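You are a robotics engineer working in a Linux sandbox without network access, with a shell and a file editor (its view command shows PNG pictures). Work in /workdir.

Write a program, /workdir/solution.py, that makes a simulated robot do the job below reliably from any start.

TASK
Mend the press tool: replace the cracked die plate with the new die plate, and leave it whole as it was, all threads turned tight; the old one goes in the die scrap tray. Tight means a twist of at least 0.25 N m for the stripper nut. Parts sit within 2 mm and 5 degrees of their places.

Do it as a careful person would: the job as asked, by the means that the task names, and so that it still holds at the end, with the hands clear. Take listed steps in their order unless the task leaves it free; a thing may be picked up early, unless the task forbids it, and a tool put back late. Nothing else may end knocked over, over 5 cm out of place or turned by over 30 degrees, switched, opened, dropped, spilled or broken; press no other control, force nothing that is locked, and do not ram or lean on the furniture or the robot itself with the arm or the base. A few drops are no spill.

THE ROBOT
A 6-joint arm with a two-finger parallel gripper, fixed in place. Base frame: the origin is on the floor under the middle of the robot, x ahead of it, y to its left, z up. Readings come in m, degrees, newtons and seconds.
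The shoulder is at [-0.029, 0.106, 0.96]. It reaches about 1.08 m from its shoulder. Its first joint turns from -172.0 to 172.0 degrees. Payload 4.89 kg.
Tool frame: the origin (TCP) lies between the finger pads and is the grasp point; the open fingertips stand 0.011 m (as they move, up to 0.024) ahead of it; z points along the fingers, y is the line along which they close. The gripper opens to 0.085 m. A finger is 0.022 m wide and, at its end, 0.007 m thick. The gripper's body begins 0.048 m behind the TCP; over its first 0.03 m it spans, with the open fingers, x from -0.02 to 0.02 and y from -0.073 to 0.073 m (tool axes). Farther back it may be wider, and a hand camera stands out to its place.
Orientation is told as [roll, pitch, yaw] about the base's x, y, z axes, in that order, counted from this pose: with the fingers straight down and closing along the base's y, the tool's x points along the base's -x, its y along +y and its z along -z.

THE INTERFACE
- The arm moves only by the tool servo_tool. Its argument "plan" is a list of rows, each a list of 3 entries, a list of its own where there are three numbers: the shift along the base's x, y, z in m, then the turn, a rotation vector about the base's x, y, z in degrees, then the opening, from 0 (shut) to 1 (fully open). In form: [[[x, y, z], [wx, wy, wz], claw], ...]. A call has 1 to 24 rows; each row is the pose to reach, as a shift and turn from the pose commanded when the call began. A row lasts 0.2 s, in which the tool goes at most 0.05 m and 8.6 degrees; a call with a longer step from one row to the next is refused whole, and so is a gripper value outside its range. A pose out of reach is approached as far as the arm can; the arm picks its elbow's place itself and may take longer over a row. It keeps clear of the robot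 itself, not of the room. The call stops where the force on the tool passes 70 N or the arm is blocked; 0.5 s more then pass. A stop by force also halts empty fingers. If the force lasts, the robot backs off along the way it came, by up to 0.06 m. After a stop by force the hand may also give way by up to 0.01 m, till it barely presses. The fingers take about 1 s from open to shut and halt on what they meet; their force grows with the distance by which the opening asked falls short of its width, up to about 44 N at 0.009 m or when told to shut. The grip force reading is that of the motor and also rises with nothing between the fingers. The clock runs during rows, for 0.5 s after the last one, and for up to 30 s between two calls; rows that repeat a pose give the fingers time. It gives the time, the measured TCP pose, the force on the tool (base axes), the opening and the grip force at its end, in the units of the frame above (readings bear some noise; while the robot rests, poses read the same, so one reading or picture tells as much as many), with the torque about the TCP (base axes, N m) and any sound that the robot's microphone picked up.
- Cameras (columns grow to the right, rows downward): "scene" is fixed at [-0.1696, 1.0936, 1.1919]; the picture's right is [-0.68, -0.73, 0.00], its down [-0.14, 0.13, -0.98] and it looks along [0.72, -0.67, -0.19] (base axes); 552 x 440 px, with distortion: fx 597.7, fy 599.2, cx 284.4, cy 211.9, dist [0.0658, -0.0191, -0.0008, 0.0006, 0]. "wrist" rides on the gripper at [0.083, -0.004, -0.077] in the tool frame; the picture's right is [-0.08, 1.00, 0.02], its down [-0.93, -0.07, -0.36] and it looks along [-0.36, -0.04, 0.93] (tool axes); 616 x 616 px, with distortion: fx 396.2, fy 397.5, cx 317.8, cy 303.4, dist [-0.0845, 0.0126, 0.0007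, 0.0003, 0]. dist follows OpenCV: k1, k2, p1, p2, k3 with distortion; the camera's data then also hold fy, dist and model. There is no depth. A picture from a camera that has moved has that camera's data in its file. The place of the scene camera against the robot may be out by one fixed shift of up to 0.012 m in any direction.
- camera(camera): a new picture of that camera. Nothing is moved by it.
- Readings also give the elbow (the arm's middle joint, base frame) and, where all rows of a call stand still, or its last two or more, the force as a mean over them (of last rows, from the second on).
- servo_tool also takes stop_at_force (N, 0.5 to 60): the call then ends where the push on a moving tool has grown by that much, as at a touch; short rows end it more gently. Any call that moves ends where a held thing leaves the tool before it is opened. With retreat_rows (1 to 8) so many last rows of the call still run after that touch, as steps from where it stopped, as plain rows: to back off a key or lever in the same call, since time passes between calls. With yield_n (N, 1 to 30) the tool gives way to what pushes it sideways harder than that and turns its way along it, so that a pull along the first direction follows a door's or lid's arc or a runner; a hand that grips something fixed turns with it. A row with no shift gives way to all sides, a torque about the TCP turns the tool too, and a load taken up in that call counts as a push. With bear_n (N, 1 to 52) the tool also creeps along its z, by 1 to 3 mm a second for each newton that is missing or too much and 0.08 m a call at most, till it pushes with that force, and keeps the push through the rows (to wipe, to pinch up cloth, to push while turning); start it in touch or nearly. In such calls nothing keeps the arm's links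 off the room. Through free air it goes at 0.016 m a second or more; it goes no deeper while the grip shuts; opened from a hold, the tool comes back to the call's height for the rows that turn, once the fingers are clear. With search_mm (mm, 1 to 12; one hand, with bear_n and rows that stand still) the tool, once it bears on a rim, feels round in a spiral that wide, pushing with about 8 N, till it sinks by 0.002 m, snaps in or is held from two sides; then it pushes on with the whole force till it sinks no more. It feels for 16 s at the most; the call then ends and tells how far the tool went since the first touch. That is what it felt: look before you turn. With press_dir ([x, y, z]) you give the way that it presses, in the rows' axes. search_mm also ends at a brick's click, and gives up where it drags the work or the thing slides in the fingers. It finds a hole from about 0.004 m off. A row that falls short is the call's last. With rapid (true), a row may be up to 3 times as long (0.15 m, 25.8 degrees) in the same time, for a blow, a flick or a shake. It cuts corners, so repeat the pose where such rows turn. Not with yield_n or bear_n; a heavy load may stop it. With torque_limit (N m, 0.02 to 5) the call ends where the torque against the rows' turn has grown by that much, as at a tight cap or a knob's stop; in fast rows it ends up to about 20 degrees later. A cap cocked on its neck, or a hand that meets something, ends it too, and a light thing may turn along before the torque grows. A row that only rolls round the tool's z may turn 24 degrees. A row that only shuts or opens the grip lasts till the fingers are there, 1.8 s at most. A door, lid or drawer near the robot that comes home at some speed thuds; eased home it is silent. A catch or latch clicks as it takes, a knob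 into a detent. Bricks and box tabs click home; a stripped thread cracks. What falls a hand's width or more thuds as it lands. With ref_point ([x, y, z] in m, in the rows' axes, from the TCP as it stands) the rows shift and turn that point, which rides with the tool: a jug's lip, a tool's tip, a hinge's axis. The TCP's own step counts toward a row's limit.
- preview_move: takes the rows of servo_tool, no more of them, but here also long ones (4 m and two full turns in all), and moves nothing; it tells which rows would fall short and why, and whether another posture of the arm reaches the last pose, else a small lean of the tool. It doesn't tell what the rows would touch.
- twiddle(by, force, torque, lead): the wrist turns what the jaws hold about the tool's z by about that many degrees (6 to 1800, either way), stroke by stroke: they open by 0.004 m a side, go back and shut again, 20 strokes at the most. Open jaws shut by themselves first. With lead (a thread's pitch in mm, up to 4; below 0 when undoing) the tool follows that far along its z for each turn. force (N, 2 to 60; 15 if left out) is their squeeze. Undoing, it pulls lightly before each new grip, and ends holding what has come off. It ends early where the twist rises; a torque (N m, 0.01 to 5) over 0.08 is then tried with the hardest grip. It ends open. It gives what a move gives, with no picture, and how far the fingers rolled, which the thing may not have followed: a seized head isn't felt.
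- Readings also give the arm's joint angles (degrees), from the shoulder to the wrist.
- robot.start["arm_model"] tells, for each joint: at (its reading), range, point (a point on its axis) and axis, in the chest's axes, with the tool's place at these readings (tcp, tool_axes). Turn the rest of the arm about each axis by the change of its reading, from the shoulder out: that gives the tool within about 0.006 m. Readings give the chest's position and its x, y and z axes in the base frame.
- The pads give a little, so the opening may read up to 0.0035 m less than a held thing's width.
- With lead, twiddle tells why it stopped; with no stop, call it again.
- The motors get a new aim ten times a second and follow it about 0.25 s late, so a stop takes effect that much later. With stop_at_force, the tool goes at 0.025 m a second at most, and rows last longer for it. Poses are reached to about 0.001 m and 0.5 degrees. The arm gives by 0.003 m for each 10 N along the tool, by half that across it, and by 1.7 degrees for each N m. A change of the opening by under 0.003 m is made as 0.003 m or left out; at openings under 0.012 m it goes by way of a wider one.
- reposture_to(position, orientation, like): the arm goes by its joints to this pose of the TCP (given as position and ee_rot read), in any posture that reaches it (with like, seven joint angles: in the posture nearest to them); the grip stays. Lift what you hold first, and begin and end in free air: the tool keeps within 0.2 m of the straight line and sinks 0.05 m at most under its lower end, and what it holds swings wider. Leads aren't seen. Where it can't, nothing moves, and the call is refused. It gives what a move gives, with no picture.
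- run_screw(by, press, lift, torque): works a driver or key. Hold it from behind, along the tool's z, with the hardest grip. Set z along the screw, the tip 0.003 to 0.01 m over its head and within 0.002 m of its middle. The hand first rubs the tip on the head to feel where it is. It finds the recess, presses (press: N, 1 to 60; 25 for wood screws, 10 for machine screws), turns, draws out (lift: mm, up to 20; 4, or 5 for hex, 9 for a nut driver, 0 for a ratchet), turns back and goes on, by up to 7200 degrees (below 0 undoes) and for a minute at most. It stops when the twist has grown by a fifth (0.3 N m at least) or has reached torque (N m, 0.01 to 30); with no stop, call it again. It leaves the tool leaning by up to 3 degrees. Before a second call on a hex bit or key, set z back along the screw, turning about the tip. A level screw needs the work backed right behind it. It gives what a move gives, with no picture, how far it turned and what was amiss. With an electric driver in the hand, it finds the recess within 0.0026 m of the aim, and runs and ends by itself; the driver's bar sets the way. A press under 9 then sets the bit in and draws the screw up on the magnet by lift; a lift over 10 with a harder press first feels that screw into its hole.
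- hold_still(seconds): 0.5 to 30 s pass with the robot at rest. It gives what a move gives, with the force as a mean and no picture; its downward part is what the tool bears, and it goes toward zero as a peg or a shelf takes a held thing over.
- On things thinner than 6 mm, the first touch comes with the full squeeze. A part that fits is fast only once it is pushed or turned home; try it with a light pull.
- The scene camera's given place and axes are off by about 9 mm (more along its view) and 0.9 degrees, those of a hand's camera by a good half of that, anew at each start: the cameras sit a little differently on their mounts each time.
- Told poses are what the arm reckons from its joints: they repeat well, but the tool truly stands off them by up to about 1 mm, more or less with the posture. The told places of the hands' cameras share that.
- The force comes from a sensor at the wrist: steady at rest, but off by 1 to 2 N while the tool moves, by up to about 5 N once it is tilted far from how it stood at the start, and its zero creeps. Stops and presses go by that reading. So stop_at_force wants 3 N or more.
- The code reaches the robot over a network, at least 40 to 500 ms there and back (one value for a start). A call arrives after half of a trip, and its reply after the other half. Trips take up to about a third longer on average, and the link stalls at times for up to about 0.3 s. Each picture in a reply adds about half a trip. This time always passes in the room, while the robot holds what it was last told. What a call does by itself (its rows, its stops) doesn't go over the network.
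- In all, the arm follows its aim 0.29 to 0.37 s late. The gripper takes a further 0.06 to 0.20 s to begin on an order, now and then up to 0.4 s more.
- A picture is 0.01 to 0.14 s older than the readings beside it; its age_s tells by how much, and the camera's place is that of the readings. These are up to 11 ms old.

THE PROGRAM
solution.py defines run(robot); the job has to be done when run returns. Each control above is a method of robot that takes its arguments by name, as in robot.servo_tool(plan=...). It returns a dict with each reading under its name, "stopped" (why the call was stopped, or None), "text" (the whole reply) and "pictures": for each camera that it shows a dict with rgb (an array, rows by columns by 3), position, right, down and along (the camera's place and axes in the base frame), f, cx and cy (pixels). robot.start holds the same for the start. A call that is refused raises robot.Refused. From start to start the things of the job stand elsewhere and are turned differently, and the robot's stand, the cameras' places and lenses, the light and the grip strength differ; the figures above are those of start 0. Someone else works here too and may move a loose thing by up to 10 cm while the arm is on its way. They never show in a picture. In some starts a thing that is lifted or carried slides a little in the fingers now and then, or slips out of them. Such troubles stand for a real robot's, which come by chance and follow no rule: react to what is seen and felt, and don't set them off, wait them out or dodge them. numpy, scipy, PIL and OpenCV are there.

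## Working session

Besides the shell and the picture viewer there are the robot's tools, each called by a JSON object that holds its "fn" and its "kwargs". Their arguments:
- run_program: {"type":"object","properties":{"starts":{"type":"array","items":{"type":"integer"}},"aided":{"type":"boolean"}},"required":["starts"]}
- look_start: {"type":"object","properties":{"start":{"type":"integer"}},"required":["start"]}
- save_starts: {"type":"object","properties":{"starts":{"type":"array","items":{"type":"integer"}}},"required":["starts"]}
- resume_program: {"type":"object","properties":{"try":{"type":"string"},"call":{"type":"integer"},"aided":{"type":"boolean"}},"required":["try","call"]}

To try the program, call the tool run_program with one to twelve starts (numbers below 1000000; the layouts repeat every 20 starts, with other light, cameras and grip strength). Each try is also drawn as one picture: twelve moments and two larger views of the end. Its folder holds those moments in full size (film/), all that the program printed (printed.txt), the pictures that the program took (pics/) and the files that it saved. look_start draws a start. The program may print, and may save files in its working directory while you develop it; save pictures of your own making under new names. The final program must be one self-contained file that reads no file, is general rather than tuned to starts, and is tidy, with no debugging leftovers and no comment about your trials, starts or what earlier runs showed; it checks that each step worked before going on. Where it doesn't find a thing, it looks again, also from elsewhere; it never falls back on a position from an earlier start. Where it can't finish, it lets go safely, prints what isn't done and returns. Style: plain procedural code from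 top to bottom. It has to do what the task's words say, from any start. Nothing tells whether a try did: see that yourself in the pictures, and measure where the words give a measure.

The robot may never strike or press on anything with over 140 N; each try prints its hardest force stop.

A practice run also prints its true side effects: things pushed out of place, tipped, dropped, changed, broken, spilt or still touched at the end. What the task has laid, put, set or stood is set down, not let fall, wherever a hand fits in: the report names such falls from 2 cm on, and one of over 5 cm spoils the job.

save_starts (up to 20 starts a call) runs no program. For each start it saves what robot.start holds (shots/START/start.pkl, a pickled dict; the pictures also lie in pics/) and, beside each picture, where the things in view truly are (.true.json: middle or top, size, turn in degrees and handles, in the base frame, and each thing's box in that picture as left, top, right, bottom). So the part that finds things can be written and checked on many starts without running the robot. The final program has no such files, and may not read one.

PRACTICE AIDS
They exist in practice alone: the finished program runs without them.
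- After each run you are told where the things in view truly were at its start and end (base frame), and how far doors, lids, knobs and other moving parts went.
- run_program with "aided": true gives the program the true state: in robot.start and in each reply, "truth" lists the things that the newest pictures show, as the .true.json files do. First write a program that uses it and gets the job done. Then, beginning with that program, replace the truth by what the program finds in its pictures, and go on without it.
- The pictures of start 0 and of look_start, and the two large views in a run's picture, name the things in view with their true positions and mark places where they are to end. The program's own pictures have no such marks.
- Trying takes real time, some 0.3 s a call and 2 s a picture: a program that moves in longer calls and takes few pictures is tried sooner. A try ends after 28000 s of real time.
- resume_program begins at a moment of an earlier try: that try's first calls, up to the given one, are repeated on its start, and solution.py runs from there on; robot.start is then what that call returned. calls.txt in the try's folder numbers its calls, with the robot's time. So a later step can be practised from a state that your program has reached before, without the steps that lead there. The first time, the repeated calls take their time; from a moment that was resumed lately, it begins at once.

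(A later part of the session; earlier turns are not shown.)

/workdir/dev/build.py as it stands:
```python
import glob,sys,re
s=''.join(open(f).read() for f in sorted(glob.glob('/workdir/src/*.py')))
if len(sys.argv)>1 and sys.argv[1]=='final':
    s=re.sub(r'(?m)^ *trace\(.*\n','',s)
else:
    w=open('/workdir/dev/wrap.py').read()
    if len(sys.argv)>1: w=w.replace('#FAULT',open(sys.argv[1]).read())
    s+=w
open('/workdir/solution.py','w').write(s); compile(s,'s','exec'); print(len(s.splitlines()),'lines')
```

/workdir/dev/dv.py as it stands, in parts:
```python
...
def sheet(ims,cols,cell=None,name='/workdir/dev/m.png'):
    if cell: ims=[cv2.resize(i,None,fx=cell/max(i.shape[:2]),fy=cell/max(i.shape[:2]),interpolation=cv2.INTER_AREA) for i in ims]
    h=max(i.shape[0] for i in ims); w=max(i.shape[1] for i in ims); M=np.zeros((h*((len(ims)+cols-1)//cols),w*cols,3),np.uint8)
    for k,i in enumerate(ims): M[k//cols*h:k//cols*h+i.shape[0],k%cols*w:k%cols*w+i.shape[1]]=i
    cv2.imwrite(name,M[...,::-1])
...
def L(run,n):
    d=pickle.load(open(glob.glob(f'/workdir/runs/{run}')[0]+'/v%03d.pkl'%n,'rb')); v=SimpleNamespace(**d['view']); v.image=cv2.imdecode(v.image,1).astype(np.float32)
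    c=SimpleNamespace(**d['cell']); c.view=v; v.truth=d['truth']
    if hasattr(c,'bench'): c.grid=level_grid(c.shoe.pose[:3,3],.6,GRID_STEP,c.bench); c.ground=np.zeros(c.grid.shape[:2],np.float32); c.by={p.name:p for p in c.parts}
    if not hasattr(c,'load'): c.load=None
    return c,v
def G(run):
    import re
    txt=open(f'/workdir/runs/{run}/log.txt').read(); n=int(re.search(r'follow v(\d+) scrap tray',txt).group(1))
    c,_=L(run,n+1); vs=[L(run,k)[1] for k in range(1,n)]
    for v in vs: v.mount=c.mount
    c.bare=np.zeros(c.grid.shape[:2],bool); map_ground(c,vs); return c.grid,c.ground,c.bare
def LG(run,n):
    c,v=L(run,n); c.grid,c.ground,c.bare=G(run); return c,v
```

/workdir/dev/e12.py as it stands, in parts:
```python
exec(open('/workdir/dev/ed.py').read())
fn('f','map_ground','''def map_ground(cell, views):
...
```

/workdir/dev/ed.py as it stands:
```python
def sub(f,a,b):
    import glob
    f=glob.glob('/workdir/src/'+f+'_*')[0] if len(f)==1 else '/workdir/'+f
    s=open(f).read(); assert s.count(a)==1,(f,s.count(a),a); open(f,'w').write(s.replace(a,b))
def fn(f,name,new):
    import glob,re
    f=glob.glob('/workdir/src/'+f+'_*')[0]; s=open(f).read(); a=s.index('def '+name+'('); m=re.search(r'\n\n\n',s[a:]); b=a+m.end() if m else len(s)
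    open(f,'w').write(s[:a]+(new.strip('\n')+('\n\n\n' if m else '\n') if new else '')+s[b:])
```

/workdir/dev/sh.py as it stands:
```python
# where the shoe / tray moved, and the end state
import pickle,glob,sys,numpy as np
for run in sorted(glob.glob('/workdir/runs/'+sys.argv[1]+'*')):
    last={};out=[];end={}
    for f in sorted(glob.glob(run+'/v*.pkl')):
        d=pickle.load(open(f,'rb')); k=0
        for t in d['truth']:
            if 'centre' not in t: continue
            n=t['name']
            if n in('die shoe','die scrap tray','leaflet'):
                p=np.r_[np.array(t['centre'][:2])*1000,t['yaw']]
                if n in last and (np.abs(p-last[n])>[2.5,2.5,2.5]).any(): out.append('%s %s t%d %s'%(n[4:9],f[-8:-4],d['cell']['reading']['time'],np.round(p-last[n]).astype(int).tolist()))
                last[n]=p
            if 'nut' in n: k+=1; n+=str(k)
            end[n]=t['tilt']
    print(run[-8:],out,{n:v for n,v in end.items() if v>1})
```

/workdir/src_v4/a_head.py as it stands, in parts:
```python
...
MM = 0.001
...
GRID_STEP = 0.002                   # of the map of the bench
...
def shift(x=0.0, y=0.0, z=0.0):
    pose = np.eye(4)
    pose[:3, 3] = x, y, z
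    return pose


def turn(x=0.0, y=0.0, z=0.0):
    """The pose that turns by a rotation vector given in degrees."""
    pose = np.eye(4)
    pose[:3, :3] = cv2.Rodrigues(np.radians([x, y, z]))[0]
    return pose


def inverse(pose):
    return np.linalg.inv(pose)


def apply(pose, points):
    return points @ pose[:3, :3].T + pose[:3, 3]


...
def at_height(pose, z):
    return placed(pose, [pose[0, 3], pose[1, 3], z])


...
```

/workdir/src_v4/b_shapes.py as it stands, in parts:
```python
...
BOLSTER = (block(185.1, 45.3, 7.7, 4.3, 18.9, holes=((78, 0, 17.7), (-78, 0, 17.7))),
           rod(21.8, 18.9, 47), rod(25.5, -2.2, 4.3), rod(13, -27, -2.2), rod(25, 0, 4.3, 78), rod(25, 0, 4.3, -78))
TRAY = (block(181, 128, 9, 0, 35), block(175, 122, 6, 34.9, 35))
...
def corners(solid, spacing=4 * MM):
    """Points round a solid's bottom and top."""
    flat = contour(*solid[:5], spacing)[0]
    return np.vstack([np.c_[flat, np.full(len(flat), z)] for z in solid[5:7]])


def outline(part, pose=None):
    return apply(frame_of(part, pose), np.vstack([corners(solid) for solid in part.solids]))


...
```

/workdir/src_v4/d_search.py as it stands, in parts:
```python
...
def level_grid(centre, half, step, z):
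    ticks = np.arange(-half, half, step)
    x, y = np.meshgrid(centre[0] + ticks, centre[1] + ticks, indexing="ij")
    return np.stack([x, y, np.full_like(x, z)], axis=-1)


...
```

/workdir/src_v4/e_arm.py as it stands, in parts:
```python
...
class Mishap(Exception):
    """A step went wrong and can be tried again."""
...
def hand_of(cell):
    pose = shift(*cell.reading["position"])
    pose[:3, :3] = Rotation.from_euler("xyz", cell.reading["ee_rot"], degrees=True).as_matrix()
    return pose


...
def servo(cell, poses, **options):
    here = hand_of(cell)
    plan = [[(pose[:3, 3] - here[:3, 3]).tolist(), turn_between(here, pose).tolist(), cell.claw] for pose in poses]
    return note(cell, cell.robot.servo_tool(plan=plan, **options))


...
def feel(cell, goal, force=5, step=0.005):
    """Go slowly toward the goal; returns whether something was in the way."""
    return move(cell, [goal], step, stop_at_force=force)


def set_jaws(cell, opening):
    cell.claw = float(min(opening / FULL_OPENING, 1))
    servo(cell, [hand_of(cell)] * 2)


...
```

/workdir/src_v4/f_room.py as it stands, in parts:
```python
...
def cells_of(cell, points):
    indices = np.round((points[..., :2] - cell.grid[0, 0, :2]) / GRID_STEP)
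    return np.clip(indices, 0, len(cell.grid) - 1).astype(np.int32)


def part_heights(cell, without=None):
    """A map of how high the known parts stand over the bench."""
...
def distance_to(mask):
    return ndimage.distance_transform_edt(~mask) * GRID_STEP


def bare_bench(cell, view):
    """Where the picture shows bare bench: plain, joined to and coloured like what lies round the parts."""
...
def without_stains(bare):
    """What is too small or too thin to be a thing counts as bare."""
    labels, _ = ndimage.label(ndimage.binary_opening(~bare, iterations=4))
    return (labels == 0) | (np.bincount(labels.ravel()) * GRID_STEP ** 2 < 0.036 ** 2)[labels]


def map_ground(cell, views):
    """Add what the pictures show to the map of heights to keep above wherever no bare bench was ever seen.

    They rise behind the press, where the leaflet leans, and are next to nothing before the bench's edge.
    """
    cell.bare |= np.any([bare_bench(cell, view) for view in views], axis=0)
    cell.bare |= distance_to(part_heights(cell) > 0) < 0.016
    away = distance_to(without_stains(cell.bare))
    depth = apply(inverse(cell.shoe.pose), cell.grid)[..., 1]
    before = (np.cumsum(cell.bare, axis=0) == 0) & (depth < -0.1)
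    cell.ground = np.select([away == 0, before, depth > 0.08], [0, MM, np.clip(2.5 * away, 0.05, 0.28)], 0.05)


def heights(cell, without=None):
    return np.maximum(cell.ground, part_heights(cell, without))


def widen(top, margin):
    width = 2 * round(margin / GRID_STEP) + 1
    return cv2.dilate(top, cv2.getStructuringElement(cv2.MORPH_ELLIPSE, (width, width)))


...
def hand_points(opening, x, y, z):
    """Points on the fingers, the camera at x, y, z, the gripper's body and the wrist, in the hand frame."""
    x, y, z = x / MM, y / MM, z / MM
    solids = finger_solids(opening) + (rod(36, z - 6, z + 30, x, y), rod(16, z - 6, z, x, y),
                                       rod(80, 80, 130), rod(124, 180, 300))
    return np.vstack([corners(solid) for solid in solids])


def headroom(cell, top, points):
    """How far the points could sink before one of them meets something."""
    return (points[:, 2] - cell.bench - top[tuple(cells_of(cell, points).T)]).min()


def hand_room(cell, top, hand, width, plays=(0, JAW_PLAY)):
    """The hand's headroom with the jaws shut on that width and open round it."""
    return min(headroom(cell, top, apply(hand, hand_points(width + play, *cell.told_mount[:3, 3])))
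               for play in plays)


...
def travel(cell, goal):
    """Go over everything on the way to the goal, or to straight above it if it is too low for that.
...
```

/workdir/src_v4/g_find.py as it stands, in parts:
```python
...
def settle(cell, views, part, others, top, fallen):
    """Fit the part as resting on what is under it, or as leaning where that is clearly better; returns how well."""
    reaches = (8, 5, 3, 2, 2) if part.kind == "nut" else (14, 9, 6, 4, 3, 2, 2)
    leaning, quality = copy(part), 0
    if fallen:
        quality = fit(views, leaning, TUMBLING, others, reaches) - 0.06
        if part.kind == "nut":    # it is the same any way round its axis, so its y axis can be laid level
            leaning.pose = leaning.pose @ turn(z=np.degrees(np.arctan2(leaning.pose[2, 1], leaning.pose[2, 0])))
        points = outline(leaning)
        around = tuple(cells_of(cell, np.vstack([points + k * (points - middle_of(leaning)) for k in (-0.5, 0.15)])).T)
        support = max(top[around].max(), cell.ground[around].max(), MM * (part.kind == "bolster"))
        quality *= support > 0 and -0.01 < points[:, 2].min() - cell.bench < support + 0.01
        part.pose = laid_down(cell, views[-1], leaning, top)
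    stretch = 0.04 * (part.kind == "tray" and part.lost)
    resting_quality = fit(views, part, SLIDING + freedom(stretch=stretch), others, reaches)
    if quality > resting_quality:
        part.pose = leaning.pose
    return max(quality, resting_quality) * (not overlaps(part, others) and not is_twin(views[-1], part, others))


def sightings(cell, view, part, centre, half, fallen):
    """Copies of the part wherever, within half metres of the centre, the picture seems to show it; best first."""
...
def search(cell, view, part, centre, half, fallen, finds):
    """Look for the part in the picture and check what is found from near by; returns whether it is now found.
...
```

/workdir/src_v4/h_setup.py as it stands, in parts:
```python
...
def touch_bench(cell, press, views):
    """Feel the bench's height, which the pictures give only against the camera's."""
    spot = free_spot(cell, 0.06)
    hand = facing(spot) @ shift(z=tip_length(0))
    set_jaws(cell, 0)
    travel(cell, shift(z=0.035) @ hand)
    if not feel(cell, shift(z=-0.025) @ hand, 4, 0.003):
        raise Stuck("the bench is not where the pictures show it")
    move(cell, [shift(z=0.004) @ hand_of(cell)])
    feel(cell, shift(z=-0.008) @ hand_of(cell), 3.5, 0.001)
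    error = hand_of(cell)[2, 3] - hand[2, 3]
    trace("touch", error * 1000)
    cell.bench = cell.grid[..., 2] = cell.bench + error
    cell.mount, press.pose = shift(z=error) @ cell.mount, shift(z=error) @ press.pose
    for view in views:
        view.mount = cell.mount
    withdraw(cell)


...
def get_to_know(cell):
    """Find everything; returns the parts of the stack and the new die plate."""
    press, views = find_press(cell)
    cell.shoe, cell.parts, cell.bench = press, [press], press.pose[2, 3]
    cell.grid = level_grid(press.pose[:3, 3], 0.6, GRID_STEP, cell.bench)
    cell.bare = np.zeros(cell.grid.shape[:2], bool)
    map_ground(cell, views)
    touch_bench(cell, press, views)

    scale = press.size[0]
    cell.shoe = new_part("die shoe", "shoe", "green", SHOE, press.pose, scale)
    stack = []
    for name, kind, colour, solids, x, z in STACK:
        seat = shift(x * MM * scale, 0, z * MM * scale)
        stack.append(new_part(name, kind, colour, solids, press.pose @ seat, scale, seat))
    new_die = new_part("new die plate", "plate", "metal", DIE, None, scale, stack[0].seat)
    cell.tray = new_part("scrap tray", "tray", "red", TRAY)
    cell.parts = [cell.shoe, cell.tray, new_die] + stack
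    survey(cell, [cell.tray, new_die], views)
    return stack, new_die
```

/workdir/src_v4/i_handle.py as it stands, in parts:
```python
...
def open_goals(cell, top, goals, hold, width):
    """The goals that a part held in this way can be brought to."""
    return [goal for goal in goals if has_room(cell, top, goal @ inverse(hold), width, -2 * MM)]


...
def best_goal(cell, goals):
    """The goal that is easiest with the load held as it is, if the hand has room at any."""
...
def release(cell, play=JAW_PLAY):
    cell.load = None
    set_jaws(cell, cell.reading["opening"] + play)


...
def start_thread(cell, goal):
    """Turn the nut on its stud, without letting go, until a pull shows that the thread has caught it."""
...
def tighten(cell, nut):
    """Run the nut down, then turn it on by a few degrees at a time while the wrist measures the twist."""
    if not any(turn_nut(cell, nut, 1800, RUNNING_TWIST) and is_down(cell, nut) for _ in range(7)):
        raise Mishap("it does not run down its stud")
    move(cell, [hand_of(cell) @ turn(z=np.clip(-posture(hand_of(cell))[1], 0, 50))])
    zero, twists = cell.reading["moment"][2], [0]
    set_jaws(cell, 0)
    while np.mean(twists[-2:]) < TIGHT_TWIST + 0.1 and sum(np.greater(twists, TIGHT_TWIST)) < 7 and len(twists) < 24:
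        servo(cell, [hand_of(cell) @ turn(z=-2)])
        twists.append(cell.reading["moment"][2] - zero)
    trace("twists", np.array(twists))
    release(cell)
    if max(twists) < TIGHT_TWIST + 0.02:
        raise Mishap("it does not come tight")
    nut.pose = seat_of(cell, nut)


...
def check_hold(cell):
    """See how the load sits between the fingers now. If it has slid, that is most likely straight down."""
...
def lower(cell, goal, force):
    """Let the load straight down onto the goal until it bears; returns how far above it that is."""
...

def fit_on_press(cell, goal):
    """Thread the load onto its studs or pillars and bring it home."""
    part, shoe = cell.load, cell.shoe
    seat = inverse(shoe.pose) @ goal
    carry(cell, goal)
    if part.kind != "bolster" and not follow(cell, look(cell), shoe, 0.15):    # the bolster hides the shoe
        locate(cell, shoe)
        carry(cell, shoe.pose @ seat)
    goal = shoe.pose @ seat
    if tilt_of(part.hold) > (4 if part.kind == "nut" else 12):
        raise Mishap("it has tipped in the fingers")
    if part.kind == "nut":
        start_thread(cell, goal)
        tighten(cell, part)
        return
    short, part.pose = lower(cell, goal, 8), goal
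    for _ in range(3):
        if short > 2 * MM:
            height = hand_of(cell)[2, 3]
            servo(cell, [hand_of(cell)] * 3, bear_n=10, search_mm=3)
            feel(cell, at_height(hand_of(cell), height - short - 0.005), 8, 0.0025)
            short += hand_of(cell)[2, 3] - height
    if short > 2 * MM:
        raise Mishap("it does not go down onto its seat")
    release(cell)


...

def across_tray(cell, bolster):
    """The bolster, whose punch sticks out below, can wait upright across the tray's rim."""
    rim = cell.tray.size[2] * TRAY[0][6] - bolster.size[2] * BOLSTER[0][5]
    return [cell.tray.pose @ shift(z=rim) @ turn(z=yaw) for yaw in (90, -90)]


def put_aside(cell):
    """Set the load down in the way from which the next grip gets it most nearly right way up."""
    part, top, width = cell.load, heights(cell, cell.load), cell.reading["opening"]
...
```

View /workdir/dev/m.png

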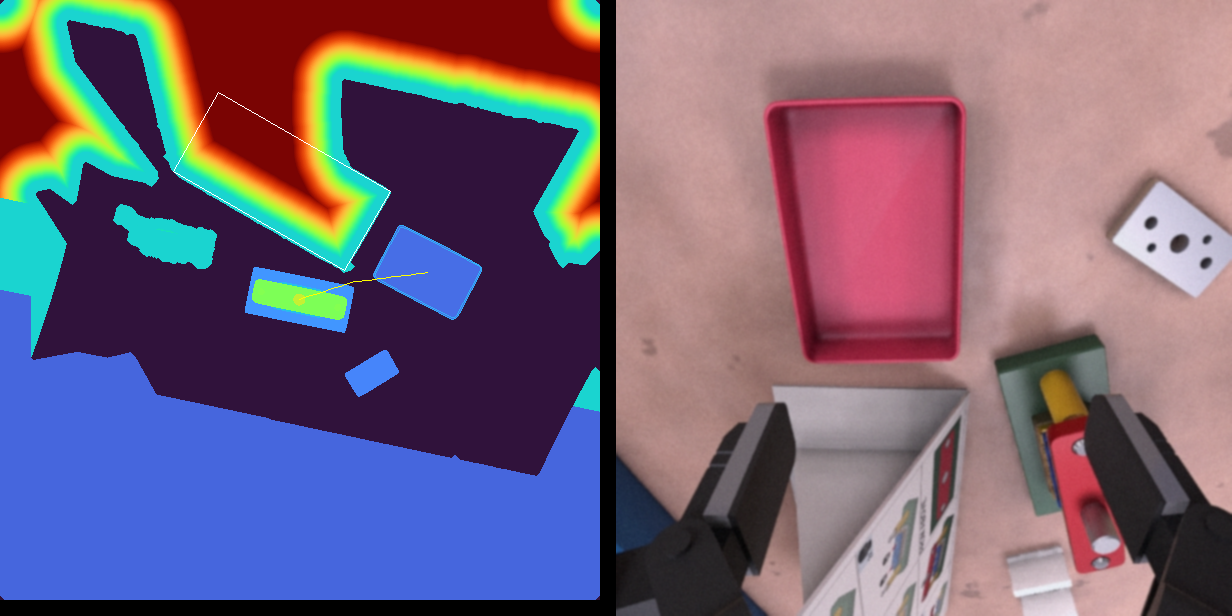

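```bash
cd /workdir; for d in runs/029*; do echo -n "$(basename $d): "; grep "twiddle {'by': -" $d/log.txt | sed -E "s/.*'by': (-[0-9]+).*o 0\.[0-9]+ (.{0,16}).* (\S+) *$/\1:\2:\3/; s/the twist at the/STOP/; s/-360: *[0-9.]* *:.*/./" | tr '\n' ' '; echo; done
```

```text
029_start106: . . . . . . . . 
029_start107: . . . . . . . . 
029_start108: -360:STOP:0.0 -20: :-20.0 . . . . -360:STOP:0.0 -20: :-20.0 . . . . 
029_start109: . . . . . . . . 
029_start110: -360:STOP:0.0 -20: :-20.0 . . . . -360:STOP:0.0 -20: :-20.0 . . . . 
029_start111: . . . . . . . . 
029_start112: -360:STOP:0.0 -20: :-20.0 . . . . -360:STOP:-1.0 -20: :-20.0 . . . . 
029_start113: . . . . . . . . 
029_start114: . . . . . . . 
029_start115: . . . . . . . . 
029_start116: . . . . . . . . 
029_start117: . . . . -360:STOP:0.0 -20: :-20.0 . . . . 
```

```bash
cd /workdir && cat > dev/e13.py <<'E'
exec(open('/workdir/dev/ed.py').read())
fn('f','map_ground','''def map_ground(cell, views):
    """Add what the pictures show to the map of heights to keep above wherever no bare bench was ever seen.

    Behind the press, where the leaflet stands, they rise away from the robot. Before the bench's edge they are
    next to nothing.
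    """
    cell.bare |= np.any([bare_bench(cell, view) for view in views], axis=0)
    cell.bare |= distance_to(part_heights(cell) > 0) < 0.016
    clear, depth = without_stains(cell.bare), apply(inverse(cell.shoe.pose), cell.grid)[..., 1]
    before = (np.cumsum(cell.bare, axis=0) == 0) & (depth < -0.1)
    rise = np.zeros(clear.shape)
    for row, covered in enumerate(~clear & (depth > 0.07)):
        rise[row] = covered * (ndimage.maximum_filter1d(rise[row - 1], 1 + 2 * (row % 2)) + 3 * GRID_STEP)
    cell.ground = np.select([clear, before], [0, MM], np.clip(rise, 0.05, 0.28))
''')
sub('i','''    """Run the nut down, then turn it on by a few degrees at a time while the wrist measures the twist."""
''','''    """Run the nut down, then turn it on by a few degrees at a time while the wrist measures the twist.

    For that the hand bears down on it, which keeps the shoe from turning along.
    """
''')
sub('i','''    set_jaws(cell, 0)
    while np.mean''','''    set_jaws(cell, 0)
    servo(cell, [shift(z=-4 * MM) @ hand_of(cell)])
    while np.mean''')
sub('i','''    if part.kind == "nut":
        start_thread(cell, goal)
        tighten(cell, part)
        return
    short, part.pose = lower(cell, goal, 8), goal
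    for _ in range(3):
        if short > 2 * MM:
            height = hand_of(cell)[2, 3]
            servo(cell, [hand_of(cell)] * 3, bear_n=10, search_mm=3)
            feel(cell, at_height(hand_of(cell), height - short - 0.005), 8, 0.0025)
            short += hand_of(cell)[2, 3] - height
    if short > 2 * MM:
        raise Mishap("it does not go down onto its seat")
    release(cell)
''','''    if part.kind == "nut":
        start_thread(cell, goal)
        tighten(cell, part)
    else:
        slide_home(cell, goal)
''')
sub('i','''def fit_on_press(cell, goal):''','''def slide_home(cell, goal):
    """Let a plate or the bolster down its posts, feeling round for the way if it hangs on them."""
    part = cell.load

    def short():
        return (hand_of(cell) @ part.hold)[2, 3] - goal[2, 3]

    lower(cell, goal, 8)
    for _ in range(3):
        if short() > 2 * MM:
            check_hold(cell)    # it may only have slid in the fingers
        if short() > 2 * MM:
            servo(cell, [hand_of(cell)] * 3, bear_n=10, search_mm=3)
            feel(cell, shift(z=-short() - 0.005) @ hand_of(cell), 8, 0.0025)
    if short() > 2 * MM:
        raise Mishap("it does not go down onto its seat")
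    part.pose = goal
    release(cell)


def fit_on_press(cell, goal):''')
E
python dev/e13.py; cat > dev/t32.py <<'E'
# ground map against the true leaflet, every layout: room at the goals, bolster's way to the tray
exec(open('/workdir/dev/dv.py').read())
import re
def trace(*a): pass
seen=set(); ims=[]
for run in sorted(glob.glob('runs/029*')+glob.glob('runs/018*')+glob.glob('runs/017*')+glob.glob('runs/012*'),reverse=True):
    r=run[5:]; lay=int(r.split('start')[1])%20
    if lay in seen: continue
    txt=open(run+'/log.txt').read(); n=int(re.search(r'follow v(\d+) punch bolster',txt).group(1))
    c,v=LG(r,n+1)
    if not c.load: continue
    seen.add(lay); b=c.load
    lf=[t for k in range(1,n) for t in L(r,k)[1].truth if t['name']=='leaflet']
    top=heights(c,b); og=open_goals(c,top,across_tray(c,b),b.hold,.046)
    room=min(hand_room(c,c.ground,p.pose@shift(z=.021)@turn(z=y),.054) for p in c.parts[3:6] for y in (0,180))
    c.reading['position'][2]+=.028; got=[]
    def move(cell,goals,*a,**k): got.extend(goals)
    travel(c,best_goal(c,across_tray(c,b))@inverse(b.hold)); dm=None
    h=heights(c); im=np.ascontiguousarray(cv2.applyColorMap(np.clip(h*900+30*(h>0),0,255).astype(np.uint8),cv2.COLORMAP_TURBO)[...,::-1])
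    if lf:
        lf=lf[0]; LP=shift(*lf['centre'][:2],c.bench)@turn(z=lf['yaw']); W,D,H=lf['size']; dm=9
        for p in got:
            q=apply(inverse(LP)@p,np.vstack([hand_points(c.reading["opening"], *c.told_mount[:3, 3]), outline(b,b.hold)]))
            dx=np.maximum(abs(q[:,0])-W/2,0); s=np.clip(((q[:,1]+D/2)*D/2+q[:,2]*H)/(D*D/4+H*H),0,1)
            dm=min(dm,np.sqrt(dx**2+(q[:,1]+D/2-s*D/2)**2+(q[:,2]-s*H)**2).min())
        q=apply(inverse(LP),c.grid); true=np.where(abs(q[...,0])<W/2,np.maximum(H*(1-abs(q[...,1])/(D/2)),0),0)*(q[...,1]<0)
        dm=round(dm*1000),'under',round((true-widen(c.ground,.01)).max()*1000),lf['yaw']
        cv2.polylines(im,[cells_of(c,apply(LP,np.array([[-W,-D,0],[W,-D,0],[W,D,0],[-W,D,0]])/2))[:,::-1].copy()],True,(255,255,255),2)
    cv2.polylines(im,[cells_of(c,np.array([p[:3,3] for p in got]))[:,::-1].copy()],False,(255,255,0),2)
    print(r,len(og),'room',round(room*1000),'top',round((max(p[2,3] for p in got)-c.bench)*1000),'end',round((got[-1][2,3]-c.bench)*1000),'leaflet',dm); ims.append(im[::-1,::-1][30:450,70:570])
sheet(ims,5,260)
E
python dev/t32.py
```

```text
029_start117 2 room 21 top 122 end 65 leaflet (214, 'under', 0, -94.0)
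029_start116 1 room 23 top 131 end 66 leaflet (22, 'under', 0, -120.0)
029_start115 1 room 24 top 137 end 68 leaflet (55, 'under', 0, -86.0)
029_start114 2 room 24 top 134 end 67 leaflet (72, 'under', 1, -89.0)
029_start113 1 room 22 top 127 end 65 leaflet (65, 'under', 0, -90.0)
029_start112 2 room 22 top 127 end 69 leaflet (171, 'under', 0, -96.0)
029_start111 1 room 23 top 131 end 67 leaflet (76, 'under', 0, -84.0)
029_start110 1 room 21 top 123 end 64 leaflet (31, 'under', 0, -91.0)
029_start109 1 room 23 top 132 end 67 leaflet (37, 'under', 0, -83.0)
029_start108 1 room 22 top 124 end 64 leaflet (91, 'under', 2, -80.0)
029_start107 2 room 24 top 161 end 67 leaflet (31, 'under', 0, -103.0)
029_start106 2 room 24 top 136 end 68 leaflet (101, 'under', 0, -88.0)
018_start105 2 room 21 top 122 end 64 leaflet (62, 'under', 209, -155.0)
018_start104 2 room 21 top 123 end 64 leaflet (184, 'under', 0, -95.0)
018_start103 2 room 24 top 135 end 68 leaflet (123, 'under', 1, -117.0)
018_start102 2 room 24 top 141 end 68 leaflet (16, 'under', 0, -106.0)
018_start101 2 room 22 top 153 end 67 leaflet (25, 'under', 7, -96.0)
018_start100 1 room 22 top 125 end 65 leaflet (37, 'under', 0, -86.0)
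012_start18 1 room 22 top 128 end 65 leaflet (91, 'under', 0, -95.0)
```

View /workdir/dev/m.png

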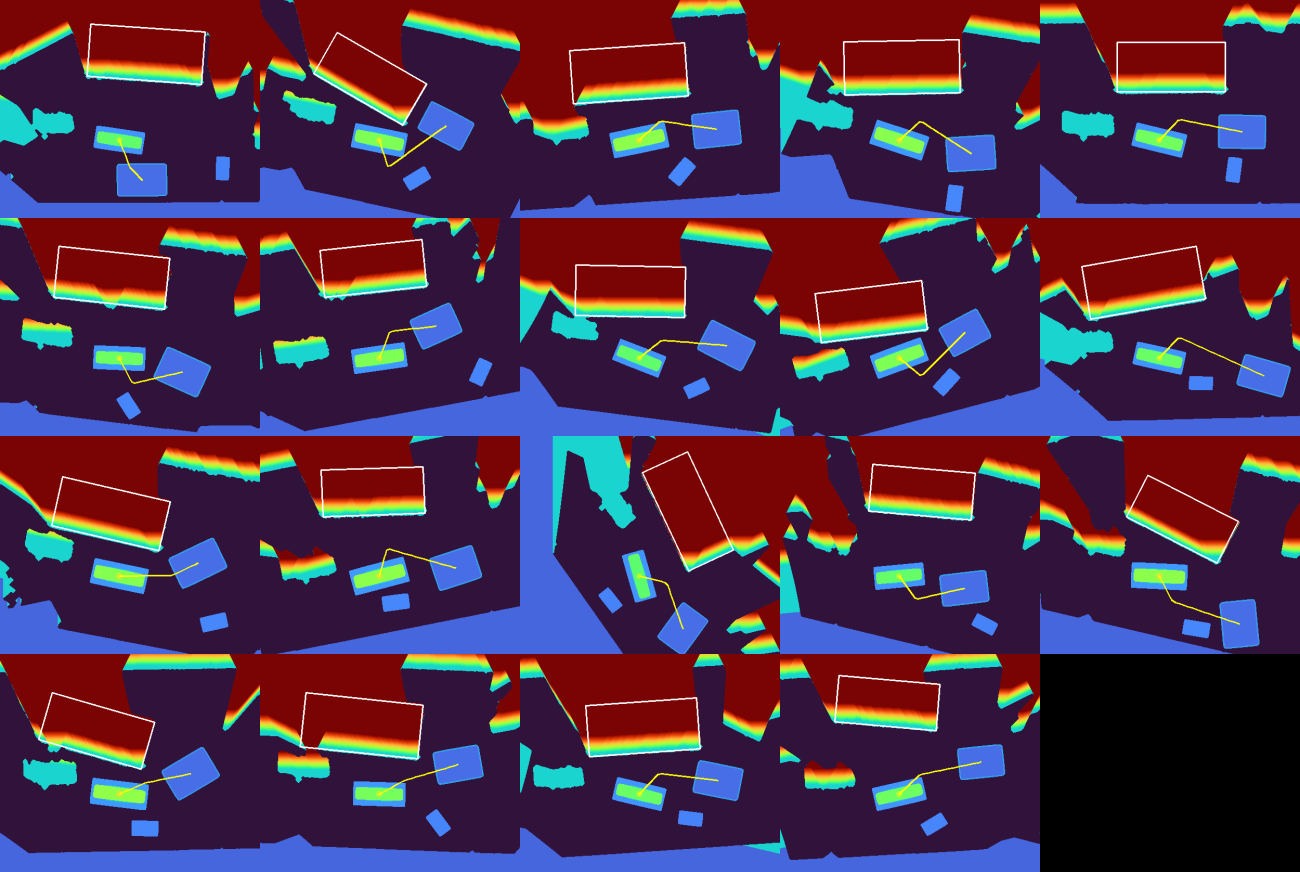

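```bash
cd /workdir && cat > dev/e14.py <<'E'
exec(open('/workdir/dev/ed.py').read())
sub('f','cell.grid[0, 0, :2]) / GRID_STEP)','cell.grid[0, 0, :2]) @ cell.grid_axes / GRID_STEP)')
sub('h','''    cell.grid = level_grid(press.pose[:3, 3], 0.6, GRID_STEP, cell.bench)
''','''    frame = press.pose @ turn(z=90)    # the map's rows follow one another from the bench's front to its back
    cell.grid, cell.grid_axes = apply(frame, level_grid((0, 0), 0.6, GRID_STEP, 0)), frame[:2, :2]
''')
sub('f','they rise away from the robot. Before the bench\'s edge they are\n    next to nothing.','they rise toward the back. Before the bench\'s edge they are\n    next to nothing.')
sub('dev/dv.py',"c.grid=level_grid(c.shoe.pose[:3,3],.6,GRID_STEP,c.bench);","fr=c.shoe.pose@turn(z=90); c.grid=apply(fr,level_grid((0,0),.6,GRID_STEP,0)); c.grid_axes=fr[:2,:2];")
sub('dev/dv.py',"return c.grid,c.ground,c.bare","return c.grid,c.ground,c.bare,c.grid_axes")
sub('dev/dv.py',"c.grid,c.ground,c.bare=G(run)","c.grid,c.ground,c.bare,c.grid_axes=G(run)")
E
python dev/e14.py; python dev/t32.py | cut -c1-100; grep -n "cell.grid" src/*.py | cut -c1-150
```

```text
029_start117 2 room 21 top 122 end 65 leaflet (214, 'under', 0, -94.0)
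029_start116 1 room 23 top 131 end 66 leaflet (22, 'under', 0, -120.0)
029_start115 1 room 24 top 137 end 68 leaflet (55, 'under', 0, -86.0)
029_start114 2 room 24 top 134 end 67 leaflet (72, 'under', 1, -89.0)
029_start113 1 room 22 top 127 end 65 leaflet (65, 'under', 0, -90.0)
029_start112 2 room 22 top 127 end 69 leaflet (171, 'under', 0, -96.0)
029_start111 1 room 23 top 131 end 67 leaflet (76, 'under', 0, -84.0)
029_start110 1 room 21 top 123 end 64 leaflet (31, 'under', 0, -91.0)
029_start109 1 room 23 top 132 end 67 leaflet (37, 'under', 0, -83.0)
029_start108 1 room 22 top 124 end 64 leaflet (91, 'under', 2, -80.0)
029_start107 2 room 24 top 161 end 67 leaflet (31, 'under', 0, -103.0)
029_start106 2 room 24 top 136 end 68 leaflet (101, 'under', 0, -88.0)
018_start105 2 room 21 top 122 end 64 leaflet (62, 'under', 0, -155.0)
018_start104 2 room 21 top 123 end 64 leaflet (184, 'under', 0, -95.0)
018_start103 2 room 24 top 135 end 68 leaflet (123, 'under', 0, -117.0)
018_start102 2 room 24 top 153 end 68 leaflet (20, 'under', 0, -106.0)
018_start101 2 room 22 top 147 end 67 leaflet (23, 'under', 7, -96.0)
018_start100 1 room 22 top 125 end 65 leaflet (37, 'under', 0, -86.0)
012_start18 1 room 22 top 128 end 65 leaflet (91, 'under', 0, -95.0)
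src/f_room.py:13:    indices = np.round((points[..., :2] - cell.grid[0, 0, :2]) @ cell.grid_axes / GRID_STEP)
src/f_room.py:14:    return np.clip(indices, 0, len(cell.grid) - 1).astype(np.int32)
src/f_room.py:19:    top = np.zeros(cell.grid.shape[:2], np.float32)
src/f_room.py:36:    colours, strength, _, valid = top_view(view, cell.grid)
src/f_room.py:65:    clear, depth = without_stains(cell.bare), apply(inverse(cell.shoe.pose), cell.grid)[..., 1]
src/f_room.py:141:    radius = np.linalg.norm(cell.grid[..., :2] - ARM_AXIS, axis=2)
src/f_room.py:142:    local = apply(inverse(cell.shoe.pose), cell.grid)
src/f_room.py:148:    return cell.grid.reshape(-1, 3)[best]
src/h_setup.py:86:    cell.bench = cell.grid[..., 2] = cell.bench + error
src/h_setup.py:117:    cell.grid, cell.grid_axes = apply(frame, level_grid((0, 0), 0.6, GRID_STEP, 0)), frame[:2, :2]
src/h_setup.py:118:    cell.bare = np.zeros(cell.grid.shape[:2], bool)
```

View /workdir/dev/m.png

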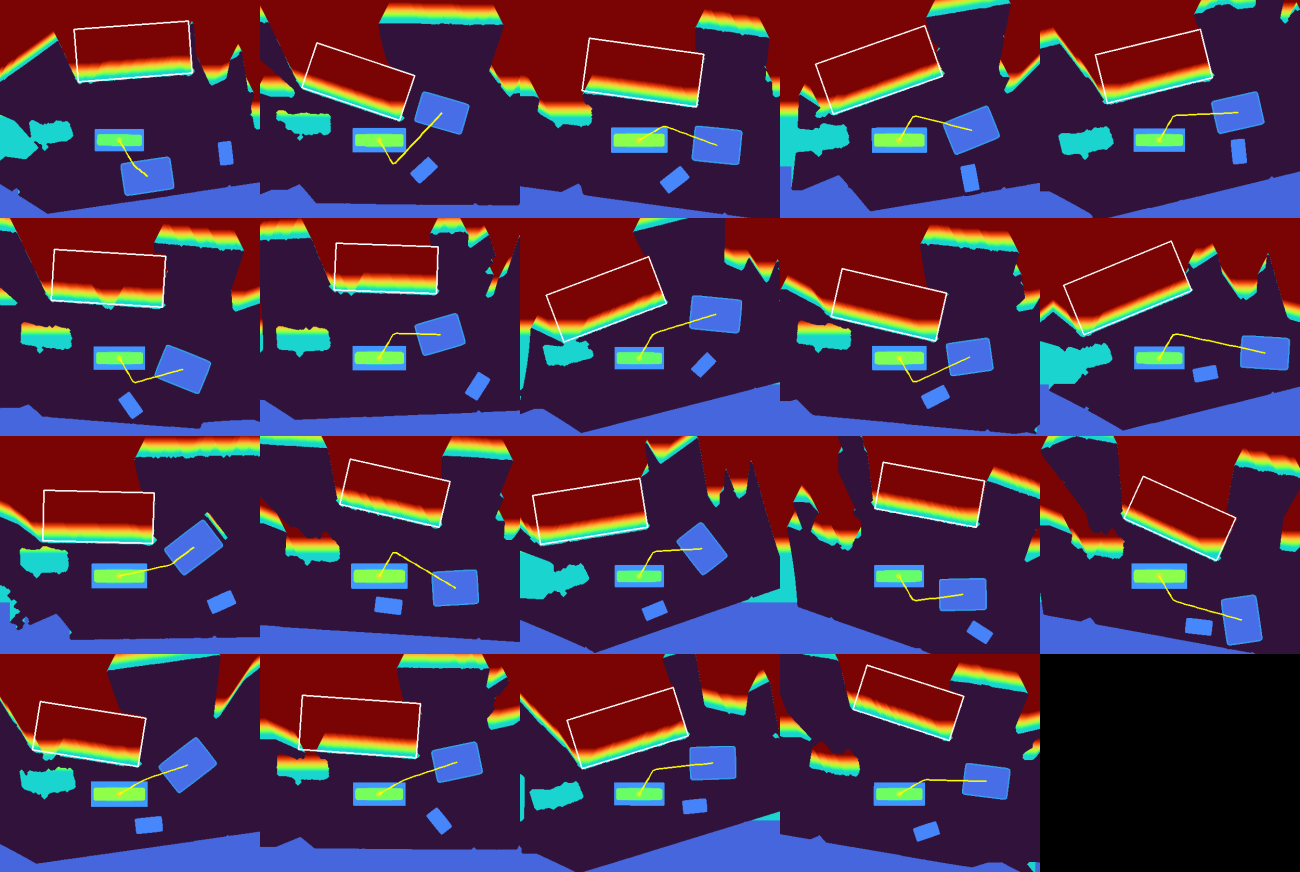

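```bash
cd /workdir && cat > dev/e15.py <<'E'
exec(open('/workdir/dev/ed.py').read())
fn('f','without_stains','''def patches(mask, side):
    """The patches of the mask that are larger than a square with that side."""
    labels, _ = ndimage.label(mask)
    return mask & (np.bincount(labels.ravel()) * GRID_STEP ** 2 > side ** 2)[labels]
''')
fn('f','map_ground','''def map_ground(cell, views):
    """Add what the pictures show to the map of heights to keep above wherever no bare bench was ever seen.

    What is too small or thin to be a thing is a stain. Large patches behind the press, where the leaflet stands,
    rise toward the back. Before the bench's edge there is next to nothing.
    """
    cell.bare |= np.any([bare_bench(cell, view) for view in views], axis=0)
    cell.bare |= distance_to(part_heights(cell) > 0) < 0.016
    covered = patches(ndimage.binary_opening(~cell.bare, iterations=4), 0.036)
    depth = apply(inverse(cell.shoe.pose), cell.grid)[..., 1]
    before = (np.cumsum(cell.bare, axis=0) == 0) & (depth < -0.1)
    rise = np.zeros(covered.shape)
    for row, tall in enumerate(patches(covered & (depth > 0.07), 0.17)):
        rise[row] = tall * (ndimage.maximum_filter1d(rise[row - 1], 1 + 2 * (row % 2)) + 3 * GRID_STEP)
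    cell.ground = covered * np.where(before, MM, np.clip(rise, 0.05, 0.28))
''')
fn('i','across_tray','''def across_tray(cell, bolster):
    """The bolster, whose punch sticks out below, can wait upright across the tray's rim, where its ends have room."""
    rim = cell.tray.size[2] * TRAY[0][6] - bolster.size[2] * BOLSTER[0][5]
    top, body = widen(heights(cell, bolster), 0.01), bolster.size * corners(BOLSTER[0])
    poses = [cell.tray.pose @ shift(x, y, rim) @ turn(z=90) for x, y in product((0, -0.04, 0.04), (0, -0.012, 0.012))]
    pose = max(poses, key=lambda pose: min(headroom(cell, top, apply(pose, body)), -2 * MM))
    return [pose, pose @ turn(z=180)]
''')
E
python dev/e15.py; python dev/t32.py | cut -c1-100 | head -12; cat src/c_vision.py | sed -n 1,40p; sed -n 120,175p src/b_shapes.py
```

```text
029_start117 2 room 21 top 122 end 65 leaflet (214, 'under', 0, -94.0)
029_start116 1 room 23 top 131 end 66 leaflet (22, 'under', 0, -120.0)
029_start115 1 room 24 top 137 end 68 leaflet (55, 'under', 0, -86.0)
029_start114 2 room 24 top 134 end 67 leaflet (72, 'under', 1, -89.0)
029_start113 1 room 22 top 127 end 65 leaflet (65, 'under', 0, -90.0)
029_start112 2 room 22 top 127 end 69 leaflet (171, 'under', 0, -96.0)
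029_start111 1 room 23 top 131 end 67 leaflet (76, 'under', 0, -84.0)
029_start110 1 room 21 top 123 end 64 leaflet (31, 'under', 0, -91.0)
029_start109 1 room 23 top 132 end 67 leaflet (37, 'under', 0, -83.0)
029_start108 1 room 22 top 124 end 64 leaflet (91, 'under', 2, -80.0)
029_start107 2 room 24 top 161 end 67 leaflet (31, 'under', 0, -103.0)
029_start106 2 room 24 top 136 end 68 leaflet (101, 'under', 0, -88.0)
# ---------------------------------------------------------------- pictures

def camera_pose(picture):
    pose = shift(*picture["position"])
    axes = np.column_stack([picture["right"], picture["down"], picture["along"]])
    pose[:3, :3] = Rotation.from_matrix(axes).as_matrix()
    return pose


def make_view(picture, hand, mount, opening=None):
    """A picture together with its lens, the hand's pose and the camera's place on the hand."""
    image = cv2.GaussianBlur(np.asarray(picture["rgb"], np.float32), (0, 0), 0.7)
    focal = np.array([picture["f"], picture.get("fy", picture["f"])])
    return SimpleNamespace(image=image, focal=focal, centre=np.array([picture["cx"], picture["cy"]]),
                           dist=picture.get("dist", [0] * 5), hand=hand, mount=mount, opening=opening)


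def project(view, points, mount=None):
    local = apply(inverse(view.hand @ (view.mount if mount is None else mount)), points)
    depth = np.maximum(local[..., 2], 1e-3)
    x, y = local[..., 0] / depth, local[..., 1] / depth
    k1, k2, p1, p2, k3 = view.dist
    r = np.minimum(x * x + y * y, 2.2)
    radial = 1 + r * (k1 + r * (k2 + r * k3))
    x, y = np.clip(x, -9, 9), np.clip(y, -9, 9)
    bent = (x * radial + 2 * p1 * x * y + p2 * (r + 2 * x * x), y * radial + p1 * (r + 2 * y * y) + 2 * p2 * x * y)
    return np.stack(bent, axis=-1) * view.focal + view.centre


def eye_of(view):
    return (view.hand @ view.mount)[:3, 3]


def colours_at(view, pixels):
    return cv2.remap(view.image, pixels.astype(np.float32), None, cv2.INTER_LINEAR, borderMode=cv2.BORDER_REPLICATE)


def in_sight(view, points, others=(), spare=1.0):
    """Which points are in the picture and hidden neither by the fingers nor by other parts."""
    pixels = project(view, points)
    return points[seen], tangents[seen]


def tip_length(opening):
    """How far the fingertips stand ahead of the TCP."""
    return np.interp(opening, [0.024, 0.037, 0.05, 0.065, 0.075, 0.085],
                     [0.024, 0.023, 0.021, 0.0178, 0.0148, 0.011])


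def finger_solids(opening, spare=0.0):
    """The fingers with their links, in the hand frame, grown by spare mm."""
    half, tip = opening / MM / 2, tip_length(opening) / MM
    layers = ((22, 0, 8, 0, 12), (22, 0, 14, 12, 36), (39, -2, 26, 36, 44), (39, -2, 38, 44, 95))
    return tuple(block(length + 2 * spare, outer - inner + 2 * spare, 1, bottom - tip - spare, top - tip,
                       y=side * (half + (inner + outer) / 2))
                 for length, inner, outer, bottom, top in layers for side in (1, -1))


def new_part(name, kind, colour, solids, pose=None, size=1.0, seat=None):
    """seat is the part's pose on the shoe and hold its pose in the hand.

    A lost part has to be searched for; blocked lists the grips on it that the hand could not get to.
    """
    return SimpleNamespace(name=name, kind=kind, colour=colour, solids=solids, pose=pose, size=np.ones(3) * size,
                           seat=seat, hold=None, lost=pose is None, blocked=[])


def frame_of(part, pose=None):
    """The map from a part's nominal model into the base frame."""
    return (part.pose if pose is None else pose) @ np.diag([*part.size, 1.0])


def corners(solid, spacing=4 * MM):
    """Points round a solid's bottom and top."""
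    flat = contour(*solid[:5], spacing)[0]
    return np.vstack([np.c_[flat, np.full(len(flat), z)] for z in solid[5:7]])


def outline(part, pose=None):
    return apply(frame_of(part, pose), np.vstack([corners(solid) for solid in part.solids]))


def middle_of(part, pose=None):
    return apply(frame_of(part, pose), np.array([0, 0, np.mean(part.solids[0][5:7])]))


def resting(part, pose, z):
    """The pose raised or lowered until the part's lowest point is at height z."""
    return shift(z=z - outline(part, pose)[:, 2].min()) @ pose
```

```bash
cd /workdir && python dev/build.py && python dev/lint.py | grep -v unused
```

```text
1696 lines
```

{"fn": "run_program", "kwargs": {"starts": [112,116], "aided": true}}

```text
start 112: the program ran to its end; ended at 1793 s after 566 calls; force stops 0; side effects: none; picture: runs/030_start112/film.png
truly, at the start (base frame, m): new die plate middle [0.569, 0.249, 0.743], turned -147.0 degrees; strip guide plate middle [0.753, 0.285, 0.776], turned -93.0 degrees; stripper plate middle [0.753, 0.285, 0.784], turned -93.0 degrees; stop collar middle [0.756, 0.361, 0.784], turned -93.0 degrees; stop collar middle [0.75, 0.209, 0.784], turned -93.0 degrees; punch bolster middle [0.753, 0.285, 0.821], turned -93.0 degrees; stripper nut middle [0.754, 0.315, 0.798], turned -92.0 degrees; stripper nut middle [0.752, 0.255, 0.798], turned -92.0 degrees; cracked die plate middle [0.753, 0.285, 0.765], turned -93.0 degrees; die scrap tray top [0.699, 0.044, 0.741], turned -115.0 degrees
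truly, at the end (base frame, m): new die plate middle [0.755, 0.285, 0.765], turned -97.0 degrees; strip guide plate middle [0.755, 0.285, 0.776], turned -97.0 degrees; stripper plate middle [0.755, 0.285, 0.784], turned -97.0 degrees; stop collar middle [0.765, 0.36, 0.784], turned -97.0 degrees; stop collar middle [0.745, 0.21, 0.784], turned -97.0 degrees; punch bolster middle [0.755, 0.285, 0.821], turned -97.0 degrees; stripper nut middle [0.759, 0.315, 0.798], turned -60.0 degrees; stripper nut middle [0.751, 0.255, 0.798], turned 34.0 degrees; cracked die plate middle [0.7, 0.043, 0.748], turned -114.0 degrees; die scrap tray top [0.7, 0.044, 0.741], turned -115.0 degrees; die scrap tray middle [0.7, 0.044, 0.755], turned -115.0 degrees; die shoe middle [0.755, 0.285, 0.784], turned -97.0 degrees
The guide plate: it slipped out of the fingers.
The guide plate: it slipped out of the fingers.
The cracked die plate: it slipped out of the fingers.
The press tool is mended and the cracked die plate is in the scrap tray.

start 116: the program ran to its end; ended at 1875 s after 590 calls; force stops 1, the hardest at 70 N; side effects: none; picture: runs/030_start116/film.png
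truly, at the start (base frame, m): new die plate middle [0.624, -0.004, 0.752], turned 121.0 degrees; strip guide plate middle [0.772, 0.141, 0.785], turned -102.0 degrees; stripper plate middle [0.772, 0.141, 0.794], turned -102.0 degrees; stop collar middle [0.788, 0.218, 0.794], turned -102.0 degrees; stop collar middle [0.756, 0.064, 0.794], turned -102.0 degrees; punch bolster middle [0.772, 0.141, 0.833], turned -102.0 degrees; stripper nut middle [0.778, 0.172, 0.808], turned -102.0 degrees; stripper nut middle [0.766, 0.111, 0.808], turned -102.0 degrees; cracked die plate middle [0.772, 0.141, 0.774], turned -102.0 degrees; die scrap tray top [0.824, -0.117, 0.749], turned -118.0 degrees
truly, at the end (base frame, m): new die plate middle [0.772, 0.141, 0.774], turned 78.0 degrees; strip guide plate middle [0.772, 0.141, 0.785], turned -102.0 degrees; stripper plate middle [0.772, 0.142, 0.794], turned -102.0 degrees; stop collar middle [0.788, 0.219, 0.794], turned -102.0 degrees; stop collar middle [0.756, 0.064, 0.794], turned -102.0 degrees; punch bolster middle [0.772, 0.142, 0.833], turned -102.0 degrees; stripper nut middle [0.778, 0.172, 0.808], turned -120.0 degrees; stripper nut middle [0.766, 0.111, 0.808], turned -31.0 degrees; cracked die plate middle [0.826, -0.116, 0.756], turned -118.0 degrees; die scrap tray top [0.825, -0.118, 0.749], turned -118.0 degrees; die scrap tray middle [0.825, -0.118, 0.764], turned -118.0 degrees; die shoe middle [0.772, 0.141, 0.794], turned -102.0 degrees; leaflet middle [1.008, 0.176, 0.87], turned -120.0 degrees
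The cracked die plate: it slipped out of the fingers.
The right nut: it slipped out of the fingers.
The right nut: the fingers did not shut on it.
The press tool is mended and the cracked die plate is in the scrap tray.
```

```bash
cd /workdir; python dev/sh.py 030; grep -h twists runs/030*/log.txt | cut -d' ' -f3- | tr -s ' ' | cut -c1-150; grep -n "MISHAP\|70 N\|passed\|blocked" runs/030_start116/log.txt | cut -c1-260
```

```text
start112 [] {}
start116 [] {}
[0. 0.34 0.34 0.33 0.39]
[0. 0.44 0.42]
[0. 0.21 0.19 0.15 0.15 0.25 0.27 0.32 0.31 0.35 0.4 ]
[0. 0.17 0.12 0.17 0.26 0.32 0.25 0.36 0.36]
130:[275|823] MISHAP cracked die plate it slipped out of the fingers
224:[447|1389] MISHAP right nut it slipped out of the fingers
233:[467|1442]   * servo_tool {} [0.7017, 0.1554, 0.7866] [0.0, -30.0, -4.8] F [-2.2, 2.2, -0.1] M [-0.25, -0.29, -0.12] o 0.0 stopped in row 1: the force on the tool passed its limit at 70 N (the readings are from af   
234:[467|1442] MISHAP right nut the fingers did not shut on it
```

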